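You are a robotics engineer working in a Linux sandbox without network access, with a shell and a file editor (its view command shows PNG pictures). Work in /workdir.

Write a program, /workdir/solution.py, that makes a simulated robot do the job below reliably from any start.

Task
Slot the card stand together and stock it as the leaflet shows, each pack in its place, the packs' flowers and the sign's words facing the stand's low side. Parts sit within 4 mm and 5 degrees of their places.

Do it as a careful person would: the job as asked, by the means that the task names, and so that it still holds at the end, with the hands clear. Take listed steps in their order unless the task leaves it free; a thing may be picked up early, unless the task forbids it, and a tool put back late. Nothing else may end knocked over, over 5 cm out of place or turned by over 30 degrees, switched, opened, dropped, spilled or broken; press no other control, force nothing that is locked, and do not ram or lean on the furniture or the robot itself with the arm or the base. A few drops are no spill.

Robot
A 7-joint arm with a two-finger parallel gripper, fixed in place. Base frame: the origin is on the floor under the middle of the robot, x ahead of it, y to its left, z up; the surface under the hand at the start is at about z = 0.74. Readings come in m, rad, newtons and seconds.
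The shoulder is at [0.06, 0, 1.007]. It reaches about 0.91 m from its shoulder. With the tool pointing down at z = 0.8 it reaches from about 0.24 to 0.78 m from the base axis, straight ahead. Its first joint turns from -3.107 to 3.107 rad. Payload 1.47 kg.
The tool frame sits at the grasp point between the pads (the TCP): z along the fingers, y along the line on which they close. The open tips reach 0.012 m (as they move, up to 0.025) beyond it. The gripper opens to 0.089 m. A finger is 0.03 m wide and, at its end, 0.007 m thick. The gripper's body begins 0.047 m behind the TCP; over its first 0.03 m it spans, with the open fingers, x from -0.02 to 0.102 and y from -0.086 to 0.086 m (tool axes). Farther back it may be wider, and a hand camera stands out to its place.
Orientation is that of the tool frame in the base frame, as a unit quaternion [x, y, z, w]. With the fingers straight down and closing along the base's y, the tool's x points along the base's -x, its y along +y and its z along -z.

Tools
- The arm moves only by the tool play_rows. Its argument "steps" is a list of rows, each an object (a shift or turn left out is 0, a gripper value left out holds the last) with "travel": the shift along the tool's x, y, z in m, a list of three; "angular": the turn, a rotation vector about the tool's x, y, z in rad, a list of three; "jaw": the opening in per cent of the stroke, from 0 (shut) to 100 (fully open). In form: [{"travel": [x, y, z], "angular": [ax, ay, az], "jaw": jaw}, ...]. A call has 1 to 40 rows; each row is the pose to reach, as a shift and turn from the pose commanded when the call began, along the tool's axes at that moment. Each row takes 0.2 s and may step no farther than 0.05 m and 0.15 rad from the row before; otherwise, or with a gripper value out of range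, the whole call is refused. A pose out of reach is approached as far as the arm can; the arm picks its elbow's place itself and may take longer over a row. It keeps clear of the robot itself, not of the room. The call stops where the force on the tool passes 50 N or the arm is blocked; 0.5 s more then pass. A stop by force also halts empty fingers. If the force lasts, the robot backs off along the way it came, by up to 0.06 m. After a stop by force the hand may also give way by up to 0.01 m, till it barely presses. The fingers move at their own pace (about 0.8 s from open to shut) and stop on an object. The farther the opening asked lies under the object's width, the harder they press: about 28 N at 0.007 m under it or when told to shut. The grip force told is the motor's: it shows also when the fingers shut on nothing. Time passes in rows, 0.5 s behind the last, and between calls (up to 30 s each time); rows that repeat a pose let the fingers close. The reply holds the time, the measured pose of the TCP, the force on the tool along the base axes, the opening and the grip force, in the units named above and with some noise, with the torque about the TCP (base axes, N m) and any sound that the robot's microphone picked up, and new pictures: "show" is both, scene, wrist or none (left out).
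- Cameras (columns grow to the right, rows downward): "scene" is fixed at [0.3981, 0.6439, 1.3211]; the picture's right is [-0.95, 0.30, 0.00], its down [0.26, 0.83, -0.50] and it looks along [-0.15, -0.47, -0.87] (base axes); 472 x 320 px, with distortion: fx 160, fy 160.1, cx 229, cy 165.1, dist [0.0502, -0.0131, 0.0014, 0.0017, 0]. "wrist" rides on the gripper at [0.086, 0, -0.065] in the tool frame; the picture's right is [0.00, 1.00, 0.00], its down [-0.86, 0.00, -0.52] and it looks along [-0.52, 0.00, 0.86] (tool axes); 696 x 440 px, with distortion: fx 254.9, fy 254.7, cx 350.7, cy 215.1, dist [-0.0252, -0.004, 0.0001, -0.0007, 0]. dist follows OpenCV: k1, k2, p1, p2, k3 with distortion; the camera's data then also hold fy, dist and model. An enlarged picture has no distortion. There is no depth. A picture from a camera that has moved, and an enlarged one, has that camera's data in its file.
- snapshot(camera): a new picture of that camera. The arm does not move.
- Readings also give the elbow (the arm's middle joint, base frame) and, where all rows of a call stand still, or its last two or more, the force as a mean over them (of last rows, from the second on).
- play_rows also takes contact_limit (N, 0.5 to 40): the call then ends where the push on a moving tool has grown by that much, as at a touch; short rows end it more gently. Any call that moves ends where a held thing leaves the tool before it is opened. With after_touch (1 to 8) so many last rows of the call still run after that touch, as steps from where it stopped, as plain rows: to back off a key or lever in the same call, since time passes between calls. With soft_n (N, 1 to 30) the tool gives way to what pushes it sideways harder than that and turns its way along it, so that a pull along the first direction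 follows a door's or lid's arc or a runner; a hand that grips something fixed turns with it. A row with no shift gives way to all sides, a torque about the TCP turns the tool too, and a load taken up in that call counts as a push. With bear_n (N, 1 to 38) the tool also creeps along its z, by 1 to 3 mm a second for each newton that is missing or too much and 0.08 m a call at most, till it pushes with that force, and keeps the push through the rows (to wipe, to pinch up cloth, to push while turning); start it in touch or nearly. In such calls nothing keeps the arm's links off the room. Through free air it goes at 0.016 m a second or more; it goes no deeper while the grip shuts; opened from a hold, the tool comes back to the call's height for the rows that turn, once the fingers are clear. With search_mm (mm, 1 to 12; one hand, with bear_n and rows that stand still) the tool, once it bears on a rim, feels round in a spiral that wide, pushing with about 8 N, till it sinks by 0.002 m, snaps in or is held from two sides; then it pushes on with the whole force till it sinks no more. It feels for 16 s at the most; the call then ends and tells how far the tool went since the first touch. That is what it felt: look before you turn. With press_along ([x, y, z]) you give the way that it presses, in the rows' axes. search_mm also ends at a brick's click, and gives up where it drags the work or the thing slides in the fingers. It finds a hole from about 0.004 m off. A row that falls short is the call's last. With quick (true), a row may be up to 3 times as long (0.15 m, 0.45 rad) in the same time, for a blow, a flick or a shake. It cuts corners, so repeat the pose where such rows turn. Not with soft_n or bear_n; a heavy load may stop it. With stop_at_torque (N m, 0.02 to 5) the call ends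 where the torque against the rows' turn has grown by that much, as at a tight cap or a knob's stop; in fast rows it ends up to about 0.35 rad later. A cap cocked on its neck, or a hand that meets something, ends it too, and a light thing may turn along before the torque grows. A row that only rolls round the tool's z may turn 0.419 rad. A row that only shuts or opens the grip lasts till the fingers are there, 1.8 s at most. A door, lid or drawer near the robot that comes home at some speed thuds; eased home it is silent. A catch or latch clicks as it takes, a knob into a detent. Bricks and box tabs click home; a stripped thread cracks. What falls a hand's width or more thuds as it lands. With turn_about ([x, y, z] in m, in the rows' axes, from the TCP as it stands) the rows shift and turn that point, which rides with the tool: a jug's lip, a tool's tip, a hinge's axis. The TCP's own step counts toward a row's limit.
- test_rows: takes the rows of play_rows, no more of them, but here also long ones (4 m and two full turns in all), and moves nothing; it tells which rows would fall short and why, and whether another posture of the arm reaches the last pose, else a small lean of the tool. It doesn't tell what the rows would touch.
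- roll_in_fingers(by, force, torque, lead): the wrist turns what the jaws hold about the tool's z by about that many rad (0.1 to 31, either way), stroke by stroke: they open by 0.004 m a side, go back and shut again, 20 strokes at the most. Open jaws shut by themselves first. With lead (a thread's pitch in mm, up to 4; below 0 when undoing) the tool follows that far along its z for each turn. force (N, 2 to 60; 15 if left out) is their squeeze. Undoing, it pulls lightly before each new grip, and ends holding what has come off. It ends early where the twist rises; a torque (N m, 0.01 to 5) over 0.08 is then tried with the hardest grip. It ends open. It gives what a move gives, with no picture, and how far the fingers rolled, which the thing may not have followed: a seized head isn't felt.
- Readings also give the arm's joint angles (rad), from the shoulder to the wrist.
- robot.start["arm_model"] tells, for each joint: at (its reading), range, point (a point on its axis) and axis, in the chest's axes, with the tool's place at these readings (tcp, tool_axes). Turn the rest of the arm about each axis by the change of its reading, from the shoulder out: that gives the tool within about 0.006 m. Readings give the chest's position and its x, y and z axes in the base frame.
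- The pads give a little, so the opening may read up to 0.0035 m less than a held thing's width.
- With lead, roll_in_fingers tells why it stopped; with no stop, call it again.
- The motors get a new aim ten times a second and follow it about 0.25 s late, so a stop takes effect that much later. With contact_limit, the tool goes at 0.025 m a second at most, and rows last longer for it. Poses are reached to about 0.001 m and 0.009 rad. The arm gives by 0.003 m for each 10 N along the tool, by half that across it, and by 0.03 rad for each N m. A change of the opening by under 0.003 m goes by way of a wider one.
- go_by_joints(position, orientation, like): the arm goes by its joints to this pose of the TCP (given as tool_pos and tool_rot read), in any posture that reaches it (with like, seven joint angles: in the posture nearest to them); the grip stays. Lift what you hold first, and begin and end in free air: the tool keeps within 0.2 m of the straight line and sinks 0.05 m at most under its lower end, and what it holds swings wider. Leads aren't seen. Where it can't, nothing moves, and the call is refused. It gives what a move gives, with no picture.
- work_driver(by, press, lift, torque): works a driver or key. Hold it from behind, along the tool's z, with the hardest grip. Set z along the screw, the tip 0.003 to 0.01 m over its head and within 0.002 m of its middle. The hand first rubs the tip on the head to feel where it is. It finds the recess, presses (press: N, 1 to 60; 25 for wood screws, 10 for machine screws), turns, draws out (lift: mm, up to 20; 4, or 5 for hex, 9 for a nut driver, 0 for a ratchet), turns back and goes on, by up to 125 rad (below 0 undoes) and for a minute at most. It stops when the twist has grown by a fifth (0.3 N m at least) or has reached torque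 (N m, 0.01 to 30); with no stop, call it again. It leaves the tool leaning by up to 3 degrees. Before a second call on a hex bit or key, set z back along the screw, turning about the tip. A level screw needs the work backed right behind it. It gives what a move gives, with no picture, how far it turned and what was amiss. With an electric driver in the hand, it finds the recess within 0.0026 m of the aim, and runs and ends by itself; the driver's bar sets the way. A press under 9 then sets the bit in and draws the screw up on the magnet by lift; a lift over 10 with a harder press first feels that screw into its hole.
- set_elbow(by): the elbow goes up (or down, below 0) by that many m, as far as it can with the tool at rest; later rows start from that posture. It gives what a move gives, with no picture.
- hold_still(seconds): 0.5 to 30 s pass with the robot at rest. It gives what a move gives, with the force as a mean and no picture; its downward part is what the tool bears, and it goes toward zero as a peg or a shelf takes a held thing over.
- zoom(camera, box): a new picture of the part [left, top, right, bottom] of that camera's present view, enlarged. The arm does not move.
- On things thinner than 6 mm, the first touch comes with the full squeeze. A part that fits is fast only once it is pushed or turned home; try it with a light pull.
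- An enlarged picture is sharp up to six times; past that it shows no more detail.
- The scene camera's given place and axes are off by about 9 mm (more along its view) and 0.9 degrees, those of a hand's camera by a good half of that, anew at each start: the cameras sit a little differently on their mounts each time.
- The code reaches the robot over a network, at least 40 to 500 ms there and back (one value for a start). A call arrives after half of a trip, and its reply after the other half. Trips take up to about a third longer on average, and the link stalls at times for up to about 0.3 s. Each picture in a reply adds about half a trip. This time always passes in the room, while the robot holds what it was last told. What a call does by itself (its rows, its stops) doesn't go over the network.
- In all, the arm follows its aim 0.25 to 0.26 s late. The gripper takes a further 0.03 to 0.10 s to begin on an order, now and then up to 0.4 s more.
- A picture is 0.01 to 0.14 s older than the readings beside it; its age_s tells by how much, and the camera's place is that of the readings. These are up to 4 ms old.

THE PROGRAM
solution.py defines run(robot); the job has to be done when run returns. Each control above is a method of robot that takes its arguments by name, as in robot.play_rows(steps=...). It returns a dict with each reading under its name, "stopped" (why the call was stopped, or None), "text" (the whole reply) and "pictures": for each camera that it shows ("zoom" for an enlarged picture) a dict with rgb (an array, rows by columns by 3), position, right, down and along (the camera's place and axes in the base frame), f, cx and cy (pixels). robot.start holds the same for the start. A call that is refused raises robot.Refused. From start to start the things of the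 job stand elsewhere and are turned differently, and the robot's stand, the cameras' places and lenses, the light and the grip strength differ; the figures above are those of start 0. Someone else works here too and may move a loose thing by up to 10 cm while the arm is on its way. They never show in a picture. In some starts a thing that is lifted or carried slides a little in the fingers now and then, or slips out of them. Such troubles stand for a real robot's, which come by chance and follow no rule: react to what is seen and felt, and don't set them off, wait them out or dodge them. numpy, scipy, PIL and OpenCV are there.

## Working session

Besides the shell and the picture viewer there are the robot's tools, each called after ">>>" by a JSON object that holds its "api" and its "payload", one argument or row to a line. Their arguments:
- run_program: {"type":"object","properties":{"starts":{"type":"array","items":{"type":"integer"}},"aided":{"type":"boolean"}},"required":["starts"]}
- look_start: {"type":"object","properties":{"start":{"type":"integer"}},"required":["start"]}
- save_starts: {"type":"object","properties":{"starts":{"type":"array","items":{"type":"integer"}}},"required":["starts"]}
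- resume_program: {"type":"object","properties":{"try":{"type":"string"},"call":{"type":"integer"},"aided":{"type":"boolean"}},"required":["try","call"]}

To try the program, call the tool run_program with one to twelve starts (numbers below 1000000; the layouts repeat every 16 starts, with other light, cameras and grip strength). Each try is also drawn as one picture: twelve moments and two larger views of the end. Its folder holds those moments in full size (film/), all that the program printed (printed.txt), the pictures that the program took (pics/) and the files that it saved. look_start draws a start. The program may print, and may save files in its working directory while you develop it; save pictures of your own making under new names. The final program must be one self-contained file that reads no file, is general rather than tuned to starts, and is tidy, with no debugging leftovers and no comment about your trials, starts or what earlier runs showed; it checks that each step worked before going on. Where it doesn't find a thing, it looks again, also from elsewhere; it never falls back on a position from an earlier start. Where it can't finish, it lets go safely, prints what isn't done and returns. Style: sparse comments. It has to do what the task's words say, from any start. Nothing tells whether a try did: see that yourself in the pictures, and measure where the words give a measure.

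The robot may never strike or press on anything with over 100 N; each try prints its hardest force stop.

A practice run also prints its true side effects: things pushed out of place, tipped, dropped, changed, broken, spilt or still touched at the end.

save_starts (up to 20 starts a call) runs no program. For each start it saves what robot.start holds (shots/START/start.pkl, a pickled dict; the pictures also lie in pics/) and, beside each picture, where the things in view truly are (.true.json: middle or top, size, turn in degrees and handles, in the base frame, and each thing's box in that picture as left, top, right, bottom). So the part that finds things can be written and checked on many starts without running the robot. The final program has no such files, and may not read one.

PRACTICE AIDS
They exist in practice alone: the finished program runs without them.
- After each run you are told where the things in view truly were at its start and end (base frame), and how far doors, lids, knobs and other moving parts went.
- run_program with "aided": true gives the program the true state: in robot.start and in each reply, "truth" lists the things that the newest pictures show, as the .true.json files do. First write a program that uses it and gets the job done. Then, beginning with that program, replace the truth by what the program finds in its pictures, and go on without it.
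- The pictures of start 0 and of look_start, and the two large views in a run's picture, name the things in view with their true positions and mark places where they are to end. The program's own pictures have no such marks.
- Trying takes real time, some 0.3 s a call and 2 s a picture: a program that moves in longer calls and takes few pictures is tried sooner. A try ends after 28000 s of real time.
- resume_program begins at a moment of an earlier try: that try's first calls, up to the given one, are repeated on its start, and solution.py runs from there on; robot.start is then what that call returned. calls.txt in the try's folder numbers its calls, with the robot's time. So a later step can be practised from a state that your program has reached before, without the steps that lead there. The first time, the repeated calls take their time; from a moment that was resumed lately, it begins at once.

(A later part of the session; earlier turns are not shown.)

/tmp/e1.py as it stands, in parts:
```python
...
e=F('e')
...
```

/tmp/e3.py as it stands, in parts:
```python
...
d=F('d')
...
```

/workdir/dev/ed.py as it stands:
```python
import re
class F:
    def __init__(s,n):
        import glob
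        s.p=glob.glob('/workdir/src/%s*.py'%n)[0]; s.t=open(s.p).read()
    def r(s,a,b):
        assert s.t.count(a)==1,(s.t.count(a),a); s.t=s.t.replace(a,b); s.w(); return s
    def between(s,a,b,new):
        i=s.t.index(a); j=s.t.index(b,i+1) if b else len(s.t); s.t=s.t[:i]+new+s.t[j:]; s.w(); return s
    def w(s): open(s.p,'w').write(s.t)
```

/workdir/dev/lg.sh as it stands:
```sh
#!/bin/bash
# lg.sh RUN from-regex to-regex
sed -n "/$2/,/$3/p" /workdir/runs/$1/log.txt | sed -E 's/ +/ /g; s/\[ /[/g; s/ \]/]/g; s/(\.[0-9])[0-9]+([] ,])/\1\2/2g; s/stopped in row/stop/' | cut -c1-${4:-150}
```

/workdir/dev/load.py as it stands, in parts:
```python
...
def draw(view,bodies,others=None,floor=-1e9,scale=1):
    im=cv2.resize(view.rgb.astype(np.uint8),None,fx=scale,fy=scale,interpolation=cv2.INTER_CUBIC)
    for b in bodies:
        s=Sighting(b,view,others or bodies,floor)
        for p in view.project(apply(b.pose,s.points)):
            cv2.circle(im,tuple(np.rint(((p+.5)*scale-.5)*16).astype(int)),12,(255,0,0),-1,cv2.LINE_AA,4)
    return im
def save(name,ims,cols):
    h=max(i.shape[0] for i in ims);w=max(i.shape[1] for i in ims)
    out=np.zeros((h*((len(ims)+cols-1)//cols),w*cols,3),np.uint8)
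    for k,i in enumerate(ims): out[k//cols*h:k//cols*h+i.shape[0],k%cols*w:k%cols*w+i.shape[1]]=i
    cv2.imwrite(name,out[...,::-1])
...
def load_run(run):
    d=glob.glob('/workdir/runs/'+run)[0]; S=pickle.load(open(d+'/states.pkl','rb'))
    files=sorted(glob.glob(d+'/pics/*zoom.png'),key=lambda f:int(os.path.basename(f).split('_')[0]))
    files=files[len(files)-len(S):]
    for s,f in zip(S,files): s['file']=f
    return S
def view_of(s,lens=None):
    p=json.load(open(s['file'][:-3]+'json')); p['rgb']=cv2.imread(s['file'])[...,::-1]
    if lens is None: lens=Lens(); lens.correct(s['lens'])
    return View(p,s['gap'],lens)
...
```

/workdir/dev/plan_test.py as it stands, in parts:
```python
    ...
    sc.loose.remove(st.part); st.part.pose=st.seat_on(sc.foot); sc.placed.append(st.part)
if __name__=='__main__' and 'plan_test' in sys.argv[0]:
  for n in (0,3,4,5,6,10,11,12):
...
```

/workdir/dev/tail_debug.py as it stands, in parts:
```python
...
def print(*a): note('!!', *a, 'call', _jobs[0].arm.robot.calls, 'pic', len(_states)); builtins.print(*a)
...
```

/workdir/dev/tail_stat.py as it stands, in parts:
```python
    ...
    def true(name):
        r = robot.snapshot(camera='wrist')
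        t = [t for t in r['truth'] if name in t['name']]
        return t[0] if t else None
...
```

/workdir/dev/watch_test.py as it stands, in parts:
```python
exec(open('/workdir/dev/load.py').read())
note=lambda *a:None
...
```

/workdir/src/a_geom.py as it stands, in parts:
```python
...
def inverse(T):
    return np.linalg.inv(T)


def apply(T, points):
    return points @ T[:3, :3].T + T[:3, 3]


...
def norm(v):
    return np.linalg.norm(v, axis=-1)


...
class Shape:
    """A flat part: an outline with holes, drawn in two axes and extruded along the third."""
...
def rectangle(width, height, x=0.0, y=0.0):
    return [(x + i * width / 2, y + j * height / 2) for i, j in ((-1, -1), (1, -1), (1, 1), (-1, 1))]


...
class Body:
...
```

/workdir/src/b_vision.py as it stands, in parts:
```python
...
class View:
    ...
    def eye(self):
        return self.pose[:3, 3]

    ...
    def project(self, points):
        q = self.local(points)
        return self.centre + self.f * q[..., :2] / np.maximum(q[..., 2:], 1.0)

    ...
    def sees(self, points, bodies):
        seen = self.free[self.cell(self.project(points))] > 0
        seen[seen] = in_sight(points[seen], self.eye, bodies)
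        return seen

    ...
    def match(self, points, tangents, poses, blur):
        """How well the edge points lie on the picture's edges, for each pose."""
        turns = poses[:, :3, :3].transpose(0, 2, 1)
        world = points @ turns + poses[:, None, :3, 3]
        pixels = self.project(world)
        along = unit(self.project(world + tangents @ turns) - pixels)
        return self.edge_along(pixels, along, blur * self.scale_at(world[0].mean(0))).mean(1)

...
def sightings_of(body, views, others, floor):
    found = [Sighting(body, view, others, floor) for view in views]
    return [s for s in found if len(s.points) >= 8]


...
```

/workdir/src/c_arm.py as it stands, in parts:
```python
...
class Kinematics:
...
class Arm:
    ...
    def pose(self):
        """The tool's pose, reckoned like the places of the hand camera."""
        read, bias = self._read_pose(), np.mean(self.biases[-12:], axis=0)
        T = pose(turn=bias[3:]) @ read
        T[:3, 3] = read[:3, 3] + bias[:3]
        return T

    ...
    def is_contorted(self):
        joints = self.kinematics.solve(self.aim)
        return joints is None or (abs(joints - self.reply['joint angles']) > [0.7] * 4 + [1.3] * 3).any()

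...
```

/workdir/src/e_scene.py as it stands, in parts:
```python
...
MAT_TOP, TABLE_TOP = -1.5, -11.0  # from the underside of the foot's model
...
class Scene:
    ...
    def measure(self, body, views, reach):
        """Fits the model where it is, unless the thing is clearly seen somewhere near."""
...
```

View /workdir/runs/019_start3/film.png

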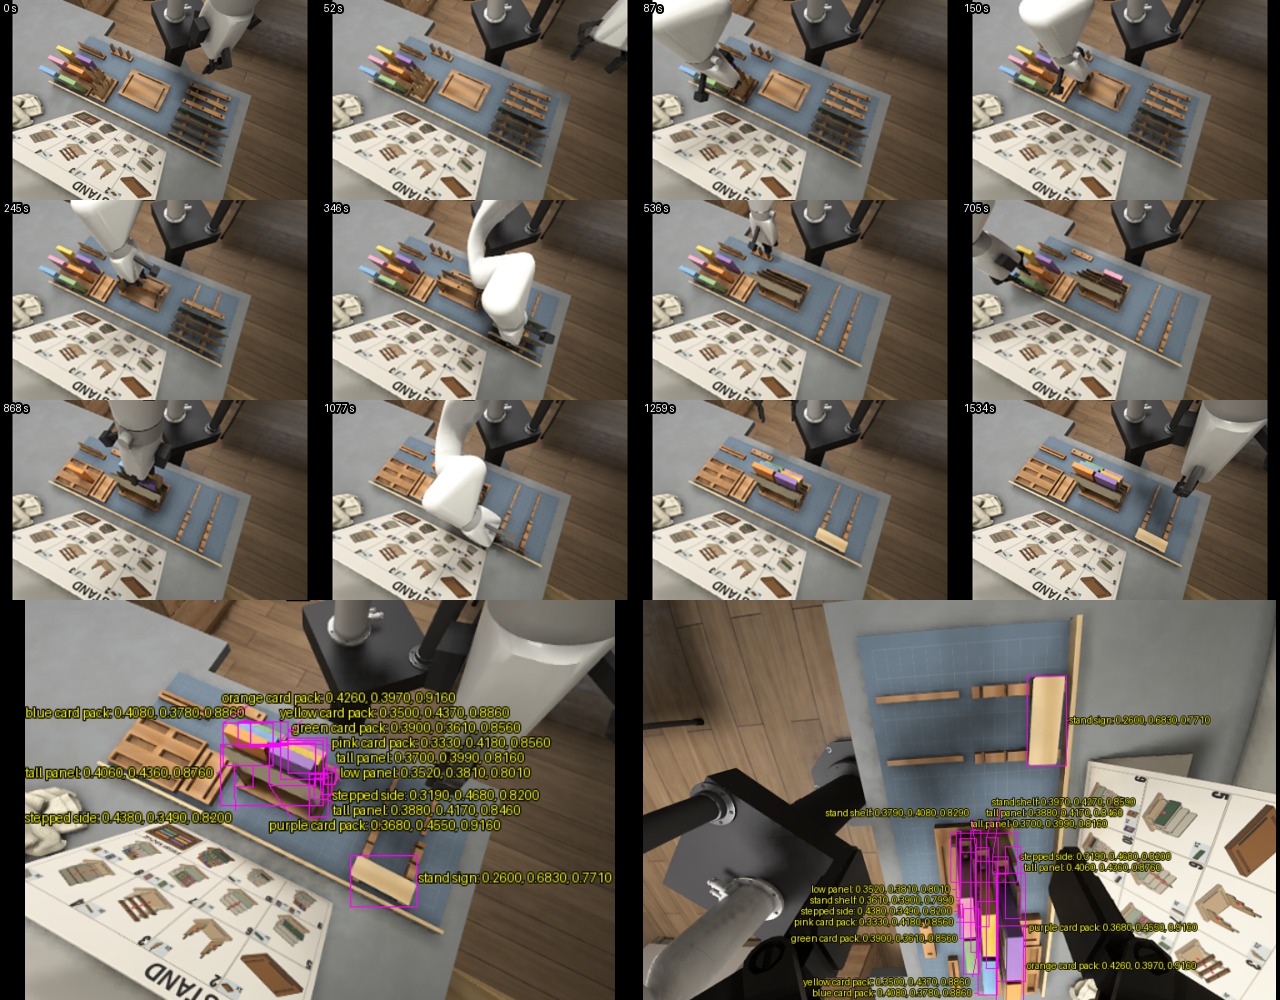

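```bash
cd /workdir && grep -c "blocked" runs/019*/replies.txt | tr '\n' ' '; grep -h -o "blocked ([^)]*)" runs/01[59]*/replies.txt | sort | uniq -c; cat > dev/links.py <<'EOF'
exec(open('/workdir/dev/load.py').read())
import ast,re
def replies(run):
    out={}
    for l in open('/workdir/runs/%s/replies.txt'%run):
        m=re.match(r"(\d+) (\w+) (\[.*?\]) \d+ (\{.*\}) (\[.*\])",l)
        if m: d=ast.literal_eval(m[4]); d['who']=m[3]; d['name']=m[2]; d['extra']=m[5]; out[int(m[1])]=d
    return out
def links(k,joints):
    T,P=np.eye(4),[]
    for axis,point,angle in zip(k.axes,k.points,np.array(joints)-k.rest):
        P.append(apply(T,point)); link=pose(turn=axis*angle); link[:3,3]=point-link[:3,:3]@point; T=T@link
    return np.array(P+[(T@k.tool)[:3,3]])
if __name__=='__main__' and 'links' in sys.argv[0]:
    run=sys.argv[1]; S=load_run(run); R=replies(run); k=Kinematics.__new__(Kinematics); k.__dict__=S[-1]['kin']; sc=scene_of(S[-1])
    for c in map(int,sys.argv[2:]):
        print(c,R[c]['who'],R[c]['joint angles'],*np.round(apply(inverse(sc.foot.pose),links(k,R[c]['joint angles'])[[3,5,6,7]])).astype(int),R[c]['extra'],str(R[c]['stopped'])[:70])
EOF
python3 dev/links.py 019_start3 486 507 508 528 548; python3 dev/links.py 019_start12 564 565 566 586 587 608; sed -n '507,508p' runs/019_start3/calls.txt | cut -c1-300; ls runs/019_start3/pics | head -3
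```

```text
runs/019_start1/replies.txt:0 runs/019_start10/replies.txt:0 runs/019_start11/replies.txt:0 runs/019_start12/replies.txt:2 runs/019_start2/replies.txt:0 runs/019_start3/replies.txt:4 runs/019_start4/replies.txt:0 runs/019_start5/replies.txt:0 runs/019_start6/replies.txt:0 runs/019_start7/replies.txt:0 runs/019_start8/replies.txt:0 runs/019_start9/replies.txt:0       6 blocked (forearm on something outside)
486 ['set_down', 'lower'] [0.262, 1.365, 1.374, 1.332, -0.742, 0.956, -1.035] [-239 -162  306] [ 60  22 278] [127 114 232] [132 212 119] [] stopped in row 24: the arm was blocked (forearm on something outside);
507 ['advance', 'pick'] [0.667, 0.871, 0.525, 1.321, 0.358, 0.89, -1.571] [-260  -65  410] [ 54  54 306] [131 115 231] [132 211 116] [] None
508 ['advance', 'pick'] [0.693, 0.916, 0.49, 1.297, 0.38, 0.846, -1.634] [-252  -61  398] [ 59  55 284] [138 113 209] [143 208  93] [] None
528 ['advance', 'pick'] [0.853, 0.888, 0.236, 1.264, 0.644, 0.927, -1.747] [-256  -32  401] [ 62  60 285] [139 112 204] [143 209  90] [] None
548 ['advance', 'pick'] [0.607, 0.955, 0.628, 1.304, 0.241, 0.813, -1.562] [-249  -78  391] [ 59  51 281] [139 113 211] [146 209  97] [] stopped in row 11: the arm was blocked (forearm on something outside);
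564 ['set_down', 'lower'] [-0.271, 1.4, 1.496, 1.634, -0.784, 1.124, -1.185] [-278  -89  302] [ 52  30 286] [125 114 232] [130 210 117] [] stopped in row 23: the arm was blocked (forearm on something outside);
565 ['set_down', 'lower'] [-0.264, 1.393, 1.487, 1.623, -0.771, 1.122, -1.203] [-276  -88  304] [ 54  30 286] [127 113 232] [132 209 117] [] stopped in row 24: the arm was blocked (forearm on something outside);
566 ['set_down', 'release', 'set_gap'] [-0.262, 1.393, 1.487, 1.62, -0.766, 1.126, -1.204] [-276  -87  304] [ 55  30 286] [128 113 232] [131 210 117] [] None
586 ['advance', 'pick'] [0.199, 0.681, 0.609, 1.639, 0.386, 0.991, -1.855] [-268   42  457] [ 55  66 319] [129 110 231] [132 205 116] [] None
587 ['advance', 'pick'] [0.216, 0.75, 0.597, 1.637, 0.363, 0.927, -1.895] [-255   37  441] [ 58  69 285] [133 110 196] [136 205  80] [] None
608 ['advance', 'pick'] [0.326, 0.716, 0.449, 1.63, 0.492, 0.962, -1.958] [-251   57  446] [ 60  71 284] [132 109 191] [134 204  76] [] None
507 1033.5 s play_rows
508 1036.6 s play_rows
000_scene.json
000_scene.png
000_wrist.json
```

View /workdir/runs/019_start12/film.png

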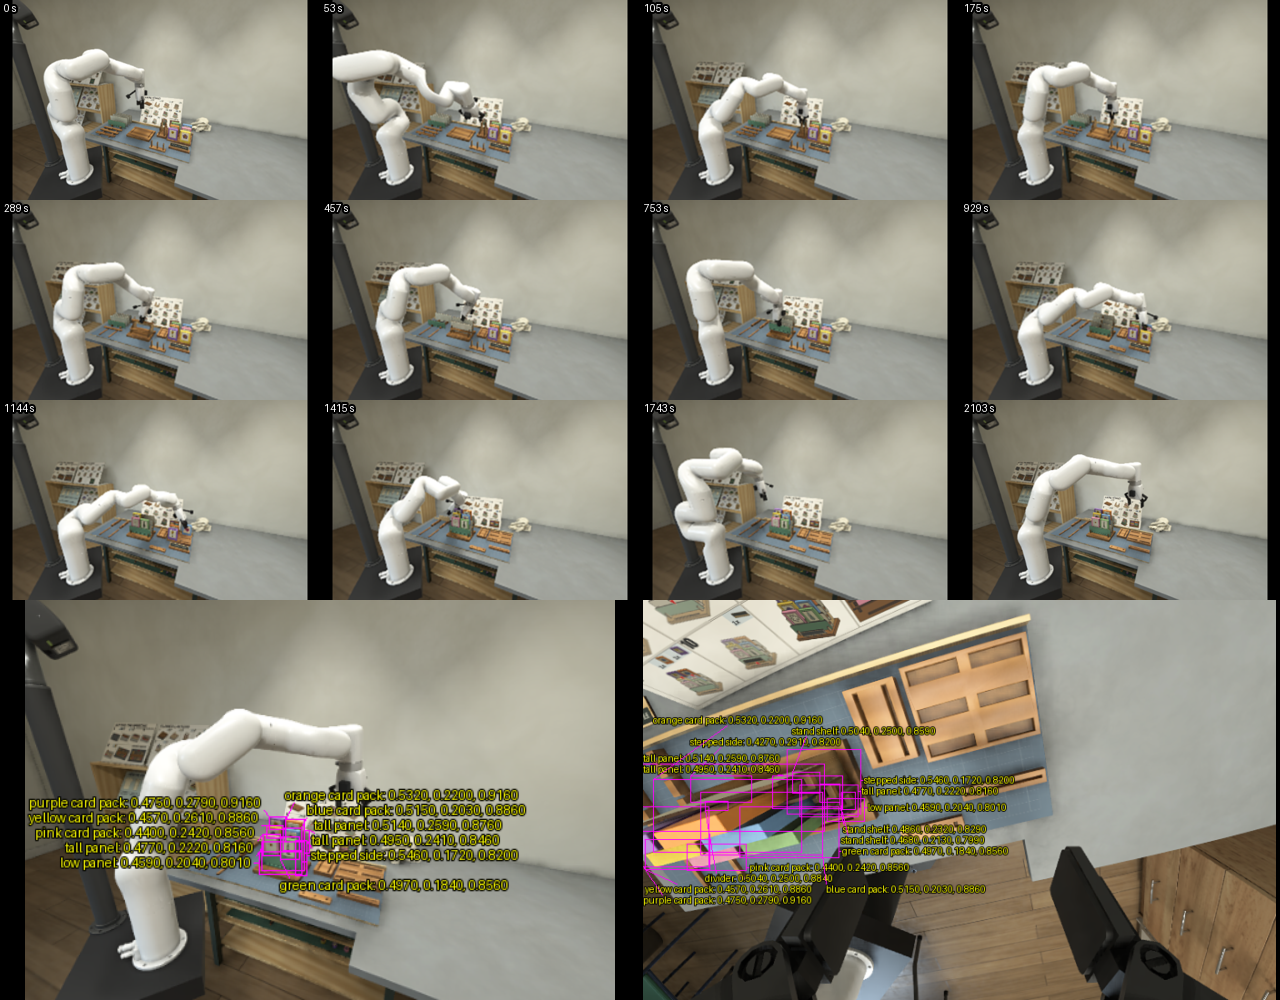

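```bash
cd /workdir && dev/lg.sh 019_start1 "^back divider" "zzzz" 80 | grep -v -E "hues|foot" | head -30 | paste - -;  dev/lg.sh 019_start4 "^sign" "zzzz" 80 | grep -v -E "hues|foot" | head -30 | paste - -; dev/lg.sh 019_start10 "^back shelf" "zzzz" 90 | grep -v -E "hues|foot|orient" | head -36 | paste - -; python3 - <<'EOF'
exec(open('/workdir/dev/load.py').read())
ims=[]
for run in ('1','4','10'):
    S=load_run('019_start'+run); I=[i for i,s in enumerate(S) if 'rounds_of_views' in s['who']]; print(run,I[:14])
    ims+=[draw(view_of(S[i]),[],scale=.62) for i in I[:3]]
save('/tmp/m.png',ims,3)
EOF
```

```text
back divider 717.8 call 326	 hold True 6.0 20.0 [-11. 0. 68.93] [179.5 0. 12.5] lean 8
 look 0.93 [-0.2 -0.0 -0.0] [0.0 0.0 -0.2]	 gap 6.1 6.0 [0.0, -0.3, 1.3] [0.12 -0.0 0.4] [-0.1 -0.0 -0.4]
 group 0.89	!! back divider: it slipped out of the fingers call 336 pic 127
 stray 0.69 [129.0 173.0 58.3] [-54.6 -90.9 -89.6]	 seen 0.67 [109.7 158.1 -47.7] [-57.5 -84.9 -85.1]
 seen 0.46 [117.8 153.8 -67.7] [-60.9 -93.0 -85.7]	 seen 0.4 [104.43 177.5 -50.6] [-61.2 -87.7 -83.7]
!! back divider: it was not found call 436 pic 165	 stray 0.65 [103.9 230.3 113.1] [-88.1 64.8 39.4]
 stray 0.65 [104.0 244.3 112.9] [-87.7 64.6 39.8]	 seen 0.67 [66.5 231.1 11.2] [-86.9 59.7 39.6]
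 seen 0.28 [79.5 230.4 9.1] [-89.7 64.4 40.3]	 seen 0.24 [85.6 243.0 -13.3] [-87.8 59.6 39.9]
 seen 0.16 [78.4 244.2 7.7] [-87.8 64.6 40.1]	 seen 0.28 [80.2 234.9 8.9] [-87.8 49.9 33.0]
 seen 0.28 [90.6 226.2 -1.0] [-87.0 64.5 40.8]	!! back divider: it was not found call 526 pic 201
 stray 0.71 [113.3 -140.1 15.0] [-72.7 -67.3 72.5]	 seen 0.0 [87.36 -140.1 -89.9] [-72.7 -67.3 72.5]
 seen 0.0 [87.36 -140.1 -89.9] [-72.7 -67.3 72.5]	 seen 0.0 [87.36 -140.1 -89.9] [-72.7 -67.3 72.5]
!! back divider: it was not found call 604 pic 234	!! Stopped: the back divider could not be put in its place. call 604 pic 234
!! Not done: back divider, pink pack, green pack, yellow pack, blue pack, purple	
sign 1157.5 call 616	 seen 0.96 [-23.0 -351.3 -3.0] [-0.7 1. 178.2]
 seen 0.79 [-21.6 -352.6 -0.1] [0.3 0.0 177.8]	 seen 0.82 [-22.1 -350.5 -0.1] [1.2 0.1 177.8]
 seen 0.81 [-21.6 -352.7 -0.1] [0.3 0.0 177.8]	orient sign [0.825, 1.1, 0.9, 0.9]
 hold True 4.0 18.0 [-0. 70.1 51.19] [104.0 -104.0 37.8] lean 40	 gap 3.9 4.0 [0.3, 0.9, -0.1] [-0.61 0. -0.4] [-0.0 -0.0 -0.0]
 group 0.81	!! sign: it slipped out of the fingers call 634 pic 234
 stray 0.75 [72.7 -213.3 15.5] [-70.2 -67.5 -71.5]	 seen 0.48 [121.7 -215.5 23.9] [-70.8 -65.6 -71.2]
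 seen 0.35 [135.4 -215.9 13.8] [-63.0 -60.5 -75.7]	 seen 0.28 [138.9 -216.1 11.9] [-60.5 -61.2 -77.3]
 stray 0.75 [72.2 -220.0 16.6] [-67.7 70.6 67.3]	 stray 0.71 [76.6 -167.8 16.3] [66.9 -70.7 68.2]
 seen 0.69 [141.4 -219.7 14.8] [-68.4 71.3 67.]	 seen 0.55 [141.5 -220.1 14.4] [-67.9 70.8 67.3]
 seen 0.61 [141. -220.1 14.4] [-68.0 70.6 67.2]	 seen 0.64 [141.1 -220.0 14.6] [-68.4 71. 66.8]
 seen 0.83 [122.9 -172.2 20.4] [67.6 -70.6 68.0]	 seen 0.5 [145.47 -167.8 13.5] [67.6 -70.9 68.1]
 seen 0.46 [145.5 -167.7 13.6] [67.4 -70.6 68.1]	 seen 0.51 [145.5 -167.9 13.8] [67.9 -71.3 67.8]
 stray 0.69 [128.4 -312.1 14.6] [1.4 -19.6 -1.8]	 seen 0.5 [193.54 -311.2 12.9] [5.2 -3.6 -2.1]
 seen 0.37 [193.4 -315.0 11.5] [1.5 -3.5 -2.2]	 seen 0.35 [204.4 -317.8 -6.4] [0.6 -19.3 -2.3]
!! sign: it was not found call 775 pic 284	 stray 0.76 [75.2 -167.2 16.5] [70.9 67.2 -70.9]
back shelf 392.0 call 186	 hold True 20.6 34.6 [-0. -6.6 29.62] [-119.2 -119.2 -15.7] lean 15
 look 0.85 [0.1 -0.2 0.0] [0.0 -0.0 -0.0]	 gap 20.9 20.6 [0.3, 0.4, 0.1] [-0.64 -0.3 1.0] [-0.3 -0.4 0.3]
 group 0.84	!! back shelf: it slipped out of the fingers call 196 pic 69
 stray 0.95 [145.6 41.4 9.9] [126.5 -0.4 127.6]	 stray 0.91 [154.7 61.7 10.2] [-127.9 0.2 126.2]
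 stray 0.87 [145.3 26.6 10.2] [0.1 89.4 -0.6]	 stray 0.86 [153.6 81.7 9.9] [-0.1 -86.1 -0.3]
!! back shelf: the arm did not get there (None) call 218 pic 75	!! back shelf: the hand cannot get hold of it call 220 pic 76
!! back shelf: the arm did not get there (None) call 225 pic 77	 seen 0.73 [114.3 43.4 -89.3] [157.5 1.1 85.0]
 seen 0.66 [127.0 32.8 -93.8] [133.6 -0.4 120.2]	 seen 0.73 [124.0 32.4 -101.7] [-129.8 1.7 -124.2]
 seen 0.68 [123.9 43.5 -99.0] [147.3 -0.2 102.8]	 stray 0.8 [148.52 -60.5 2.8] [124.2 -0.3 129.6]
 stray 0.8 [148.62 -39.7 2.7] [124.8 -0.3 129.2]	 stray 0.75 [147.9 -185.3 2.6] [0.4 85.6 -0.0]
 seen 0.73 [124.9 -54.3 -97.5] [130.6 -0.3 123.4]	!! back shelf: the arm did not get there (None) call 268 pic 88
!! back shelf: the arm did not get there (None) call 276 pic 89	 seen 0.77 [125.1 -54.2 -97.1] [130.6 -0.2 123.4]
 seen 0.64 [123.1 -69.5 -105.2] [136.5 -0.0 116.4]	 seen 0.82 [123.0 -68.7 -105.7] [138. -0.0 115.1]
 seen 0.67 [120.8 -67.8 -112.] [138.2 -0.6 115.1]	 stray 0.84 [155. 74.2 10.5] [-0.0 -90.2 -0.7]
 stray 0.83 [152.7 -265.5 10.3] [-126.2 0.0 128.2]	 stray 0.78 [146.2 158.9 9.7] [-125.8 2.7 -127.8]
 stray 0.77 [145.5 -41.0 9.9] [0.9 89.2 0.0]	 seen 0.72 [128.7 74.3 -93.5] [-0.0 -90.2 -0.8]
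 seen 0.8 [134.12 75.1 -100.1] [-0.4 -87.9 0.3]	 seen 0.79 [134.0 78.1 -100.3] [-0.4 -87.9 0.2]
 seen 0.89 [128.5 73.3 -94.0] [-0.1 -90.5 -0.3]	!! back shelf: the hand cannot get hold of it call 322 pic 103
1 [128, 129, 130, 131, 132, 133, 134, 135, 136, 137, 138, 139, 140, 141]
4 [236, 237, 238, 239, 240, 244, 245, 246, 247, 248, 249, 250, 251, 252]
10 [70, 71, 72, 73, 74, 82, 83, 84, 85, 86, 94, 95, 96, 97]
```

View /tmp/m.png

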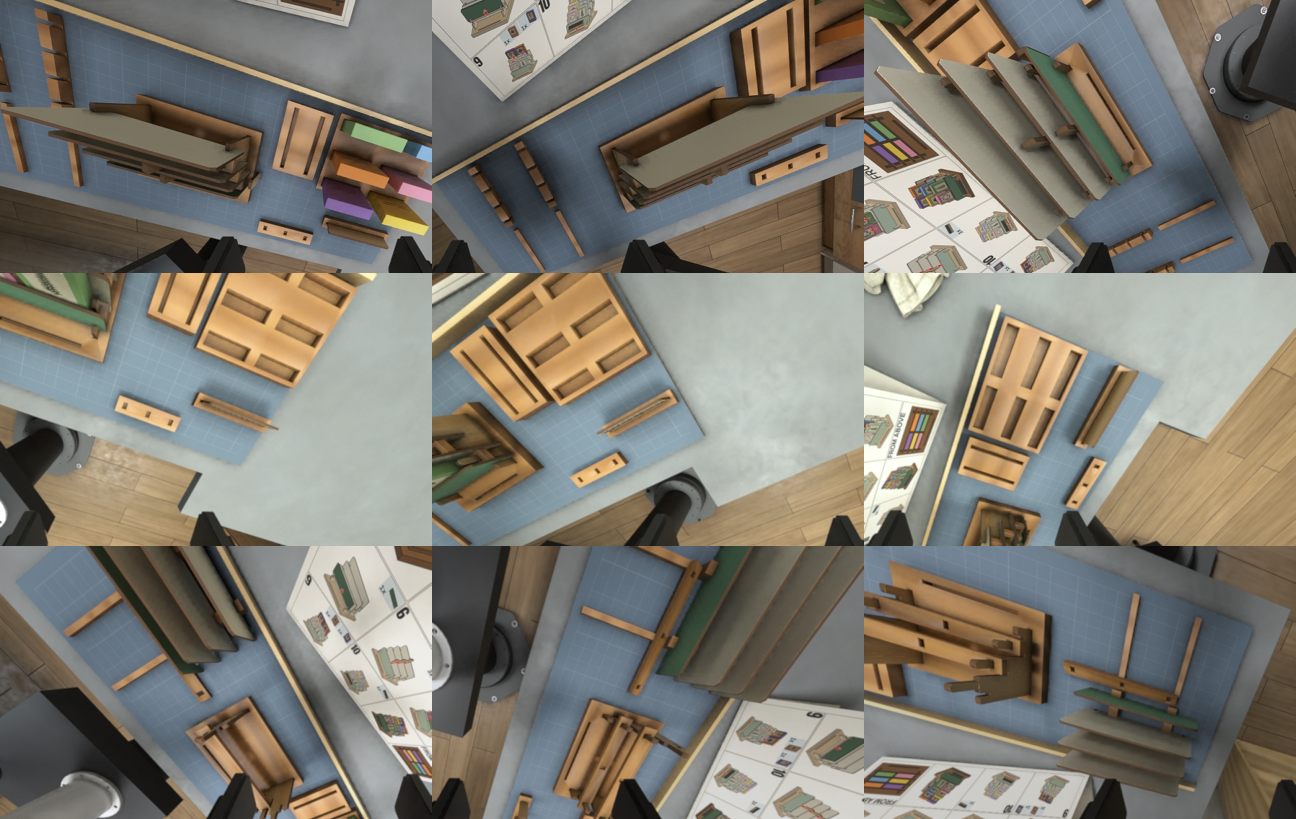

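```bash
cd /workdir && cat > /tmp/r1.py <<'EOF'
exec(open('/workdir/dev/load.py').read())
S=load_run('019_start12'); I=[i for i,s in enumerate(S) if 'survey' in s['who'] and i>100]; sc=scene_of(S[I[-1]]); V=[view_of(S[i]) for i in I]; print(I)
def rect(x0,x1,y0,y1,z,k):
    xs,ys=np.arange(x1,x0,-1/k),np.arange(y1,y0,-1/k)
    P=np.stack(np.broadcast_arrays(xs[:,None],ys[None],z),-1).astype(float); W=apply(sc.foot.pose,P); c=W.mean((0,1))
    vs=[v for v in V if v.sees(W[::20,::20].reshape(-1,3),sc.things).mean()>.97]
    im=np.mean([cv2.remap(v.rgb,v.project(W).astype(np.float32),None,cv2.INTER_CUBIC) for v in vs],0).clip(0,255).astype(np.uint8)
    for x in range(int(np.ceil(x0/20)*20),x1,20): r=int((x1-x)*k); cv2.line(im,(0,r),(8,r),(255,255,0)); cv2.putText(im,str(x),(9,r+4),0,.35,(255,255,0))
    for y in range(int(np.ceil(y0/20)*20),y1,20): r=int((y1-y)*k); cv2.line(im,(r,0),(r,8),(255,255,0)); cv2.putText(im,str(y),(r-14,18),0,.33,(255,255,0))
    print(len(vs)); return im
save('/tmp/m.png',[rect(-175,170,205,355,15,3),rect(-175,170,-435,-115,14,3)],2)
EOF
python3 /tmp/r1.py; python3 -c "
import cv2,numpy as np;a=cv2.imread('/tmp/m.png');cv2.imwrite('/tmp/m.png',np.hstack([a[:,:450],a[:,960:]]))"; pip list 2>/dev/null | grep -i -E "mujoco|bullet|numba|torch"; which gcc g++
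```

```text
[223, 224, 225, 226, 227, 228, 229, 230, 231, 232, 241, 242, 243, 244, 245, 246, 247, 248, 253, 254, 255, 256, 257, 258, 259, 260, 261, 262, 267, 268, 269, 270, 271, 272, 273, 274, 279, 280, 281, 282, 283, 284, 285, 286, 287, 288, 289, 290, 291, 292, 293, 294, 295]
18
10which: no gcc in (/usr/local/sbin:/usr/local/bin:/usr/sbin:/usr/bin:/sbin:/bin)
which: no g++ in (/usr/local/sbin:/usr/local/bin:/usr/sbin:/usr/bin:/sbin:/bin)
```

View /tmp/m.png

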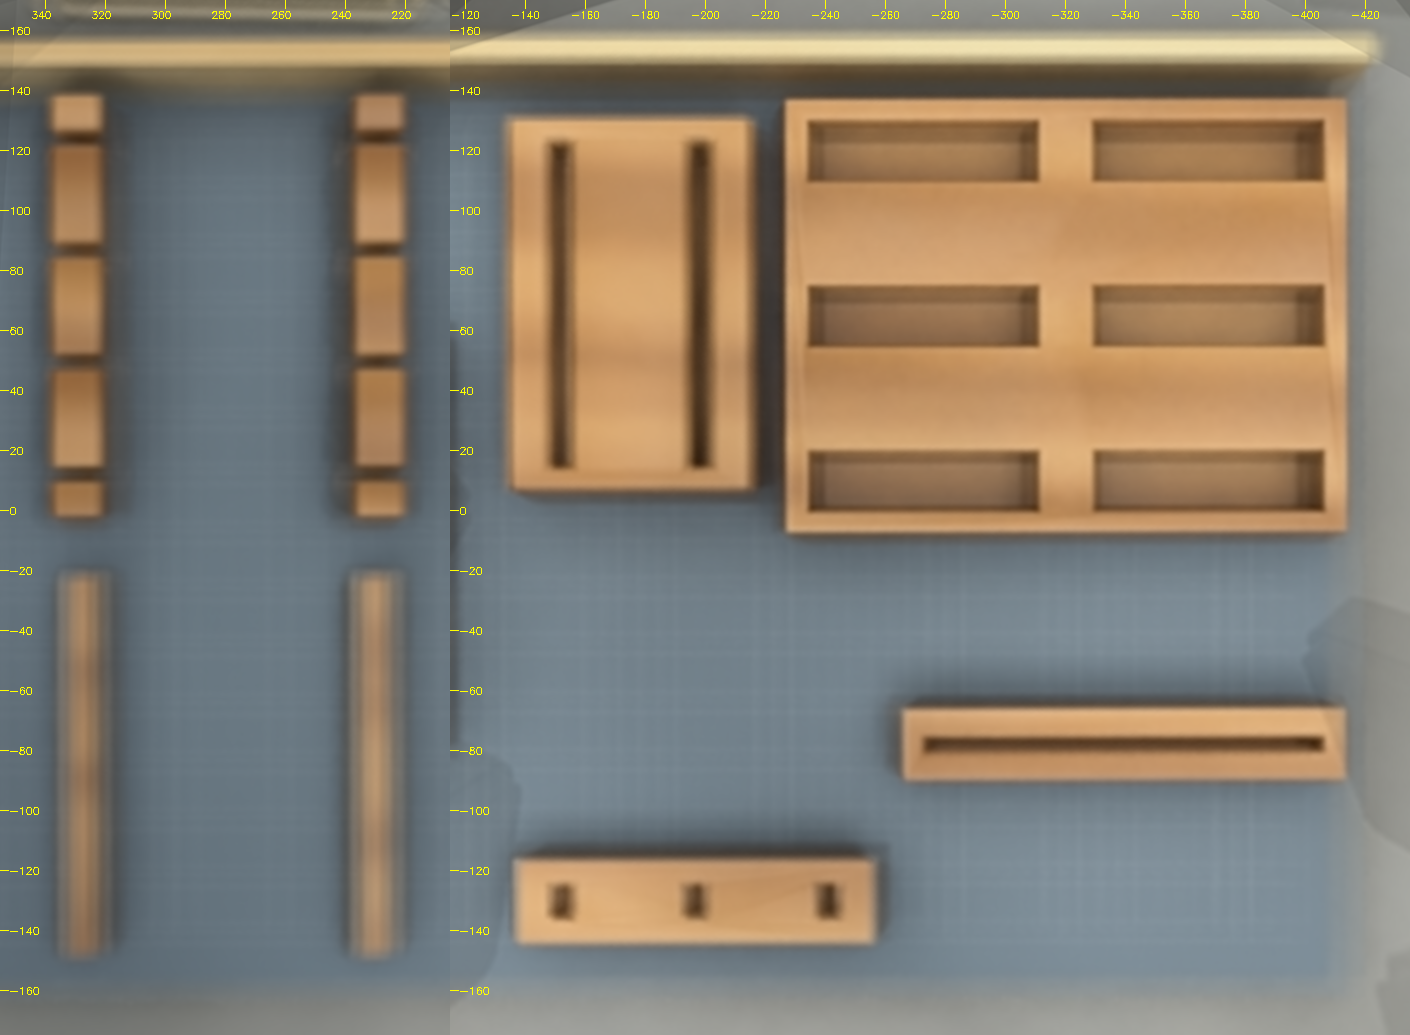

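```bash
cd /workdir && cat > /tmp/r2.py <<'EOF'
exec(open('/workdir/dev/load.py').read())
for run in ('019_start12','019_start3'):
  S=load_run(run); I=[i for i,s in enumerate(S) if 'survey' in s['who'] and i>100][:26]; sc=scene_of(S[I[-1]]); V=[view_of(S[i]) for i in I]; F0=scene_of(S[20]).foot.pose
  def tune(name,x0,x1,y0,y1,top,bottom=MAT_TOP,hole=False):
    p=np.array([x0,x1,y0,y1,top],float)
    for reach in (2.5,1.5,1,.7,.7):
        r=rectangle(p[1]-p[0],p[3]-p[2],p[:2].mean(),p[2:4].mean())
        b=Body(Shape('f','xyz',(bottom,p[4]),rectangle(p[1]-p[0]+9,p[3]-p[2]+9,p[:2].mean(),p[2:4].mean()),[r]) if hole else Shape('f','xyz',(bottom,p[4]),r),F0); A=[];B=[]
        for s in sightings_of(b,V,sc.things,-1e9):
            m,w,sl,_=s.measure(F0,reach); q=s.points
            J=np.column_stack([sl[:,k//2]*(abs(q[:,k//2]-p[k])<1e-3) for k in range(5)]); w=w*(abs(q[:,2]-p[4])<1e-3)*((s.weights<1)==hole)
            A.append(J*w[:,None]**.5);B.append(m*w**.5)
        A=np.vstack(A+[np.diag([.1,.1,.1,.1,30 if hole else .1])]);B=np.concatenate(B+[np.zeros(5)]); p+=np.linalg.lstsq(A,B,rcond=None)[0]
    print(name,'size %.1f %.1f at %.1f %.1f top %.1f'%(p[1]-p[0],p[3]-p[2],p[:2].mean(),p[2:4].mean(),p[4]),end=' | '); return p[4]
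  t=tune('pack',-7,137,-414,-227,14.5)
  for x,y in((10,-272.5),(120,-367.5)): tune('h',x-10,x+10,y-38.5,y+38.5,t,hole=True)
  t=tune('\nside',7,131,-215,-136,18.5); tune('h',15.5,122.5,-156,-148,t,hole=True);tune('h',15.5,122.5,-202,-194,t,hole=True)
  t=tune('\nsign',-90,-66,-414,-266,13); tune('h',-81,-75,-407,-273,t,hole=True)
  t=tune('\ndiv',-144.5,-116.5,-257,-137,11); tune('h',-136,-125,-200,-192.5,t,hole=True);tune('h',-136,-125,-245,-237.5,t,hole=True)
  tune('\npan',-2,10.5,221,237,18); tune('pan',15.5,47.5,221,237,18); tune('pan',126.5,139,321,337,18)
  tune('\nshelf',-146,-22,224,234,6); tune('shelf',-146,-22,324,334,6); tune('\nrail',148,156,-420,420,19); tune('mat',-165,156,-420,420,-1.5,-11); print()
EOF
python3 /tmp/r2.py; grep -h -A12 "work board" shots/*/pics/*.true.json | head -0; python3 - <<'EOF'
import json,glob
seen=set()
for f in glob.glob('/workdir/shots/*/pics/*.true.json'):
    for t in json.load(open(f))['things']:
        if t['name'] not in seen: seen.add(t['name']); print({k:v for k,v in t.items() if k in('name','size','tilt')})
import pickle
S=pickle.load(open('/workdir/runs/019_start5/states.pkl','rb'))
for s in S:
    for t in s['truth'] or []:
        if t['name'] not in seen: seen.add(t['name']); print(t)
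EOF
```

```text
pack size 144.1 186.7 at 64.8 -319.5 top 14.1 | h size 20.7 76.9 at 9.6 -271.9 top 14.1 | h size 20.6 77.2 at 119.5 -366.8 top 14.1 | 
side size 122.0 79.9 at 67.9 -175.1 top 18.3 | h size 108.1 7.7 at 67.7 -152.1 top 18.3 | h size 108.3 7.8 at 67.7 -198.1 top 18.3 | 
sign size 23.7 147.6 at -78.3 -339.0 top 11.8 | h size 5.2 134.2 at -78.4 -338.8 top 11.8 | 
div size 27.9 119.7 at -131.3 -195.0 top 9.9 | {'name': 'stepped side', 'size': [0.104, 0.006, 0.135], 'tilt': 0}
{'name': 'low panel', 'size': [0.2, 0.004, 0.061], 'tilt': 0}
{'name': 'tall panel', 'size': [0.2, 0.004, 0.091], 'tilt': 0}
{'name': 'stand shelf', 'size': [0.196, 0.021, 0.009], 'tilt': 0}
{'name': 'divider', 'size': [0.019, 0.006, 0.058], 'tilt': 0}
{'name': 'pink card pack', 'size': [0.074, 0.018, 0.105], 'tilt': 0}
{'name': 'green card pack', 'size': [0.074, 0.018, 0.105], 'tilt': 0}
{'name': 'yellow card pack', 'size': [0.074, 0.018, 0.105], 'tilt': 0}
{'name': 'blue card pack', 'size': [0.074, 0.018, 0.105], 'tilt': 0}Traceback (most recent call last):
  File "/tmp/r2.py", line 19, in <module>
    t=tune('\ndiv',-144.5,-116.5,-257,-137,11); tune('h',-136,-125,-200,-192.5,t,hole=True);tune('h',-136,-125,-245,-237.5,t,hole=True)
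                                                ~~~~^^^^^^^^^^^^^^^^^^^^^^^^^^^^^^^^^^^^^^^
  File "/tmp/r2.py", line 8, in tune
    b=Body(Shape('f','xyz',(bottom,p[4]),rectangle(p[1]-p[0]+9,p[3]-p[2]+9,p[:2].mean(),p[2:4].mean()),[r]) if hole else Shape('f','xyz',(bottom,p[4]),r),F0); A=[];B=[]
           ~~~~~^^^^^^^^^^^^^^^^^^^^^^^^^^^^^^^^^^^^^^^^^^^^^^^^^^^^^^^^^^^^^^^^^^^^^^^^^^^^^^^^^^^^^^^^^^^
  File "<string>", line 105, in __init__
  File "<string>", line 130, in _make_edge_points
ValueError: matmul: Input operand 1 has a mismatch in its core dimension 0, with gufunc signature (n?,k),(k,m?)->(n?,m?) (size 3 is different from 0)
```

```bash
cd /workdir && python3 - <<'EOF'
exec(open('/workdir/dev/ed.py').read())
F('a').r("self.long_edges = np.array([e[:2] for e in edges if norm(e[1] - e[0]) > 25]) @ self.basis","self.long_edges = [e[:2] @ self.basis for e in edges if norm(e[1] - e[0]) > 25]")
EOF
python3 /tmp/r2.py | tail -n +4
```

```text
div size 27.9 119.7 at -131.3 -195.0 top 9.9 | h size 11.3 7.3 at -131.1 -195.0 top 9.9 | h size 11.5 7.5 at -131.3 -239.9 top 9.9 | 
pan size 11.3 15.9 at 4.6 229.9 top 18.1 | pan size 31.5 16.1 at 31.4 229.9 top 17.9 | pan size 11.4 16.1 at 132.2 329.9 top 18.2 | 
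shelf size 128.7 9.8 at -84.7 229.9 top 5.9 | shelf size 129.3 9.8 at -85.0 329.9 top 5.8 | 
rail size 7.8 839.6 at 150.8 -0.1 top 20.1 | mat size 321.5 839.9 at -4.1 -0.1 top -1.9 | 
pack size 144.2 187.0 at 64.8 -319.5 top 14.1 | h size 20.5 76.8 at 9.6 -272.1 top 14.0 | h size 20.5 77.1 at 119.6 -367.0 top 14.1 | 
side size 122.3 80.2 at 67.9 -175.2 top 18.2 | h size 107.9 7.4 at 67.8 -152.1 top 18.2 | h size 108.0 7.5 at 67.8 -198.1 top 18.2 | 
sign size 23.8 147.9 at -78.1 -339.1 top 12.0 | h size 5.2 134.1 at -78.4 -338.9 top 12.0 | 
div size 28.1 119.9 at -131.3 -195.1 top 10.1 | h size 11.2 7.1 at -131.1 -195.1 top 10.1 | h size 11.4 7.4 at -131.2 -240.1 top 10.1 | 
pan size 11.3 16.1 at 4.6 229.9 top 17.8 | pan size 31.7 16.2 at 31.5 229.9 top 17.8 | pan size 10.2 15.6 at 132.9 329.8 top 18.3 | 
shelf size 126.5 9.9 at -83.5 229.9 top 6.0 | shelf size 129.6 9.9 at -85.0 329.9 top 6.0 | 
rail size 7.9 839.6 at 150.8 -0.2 top 20.2 | mat size 321.2 839.7 at -4.1 -0.1 top -1.5 | 
```

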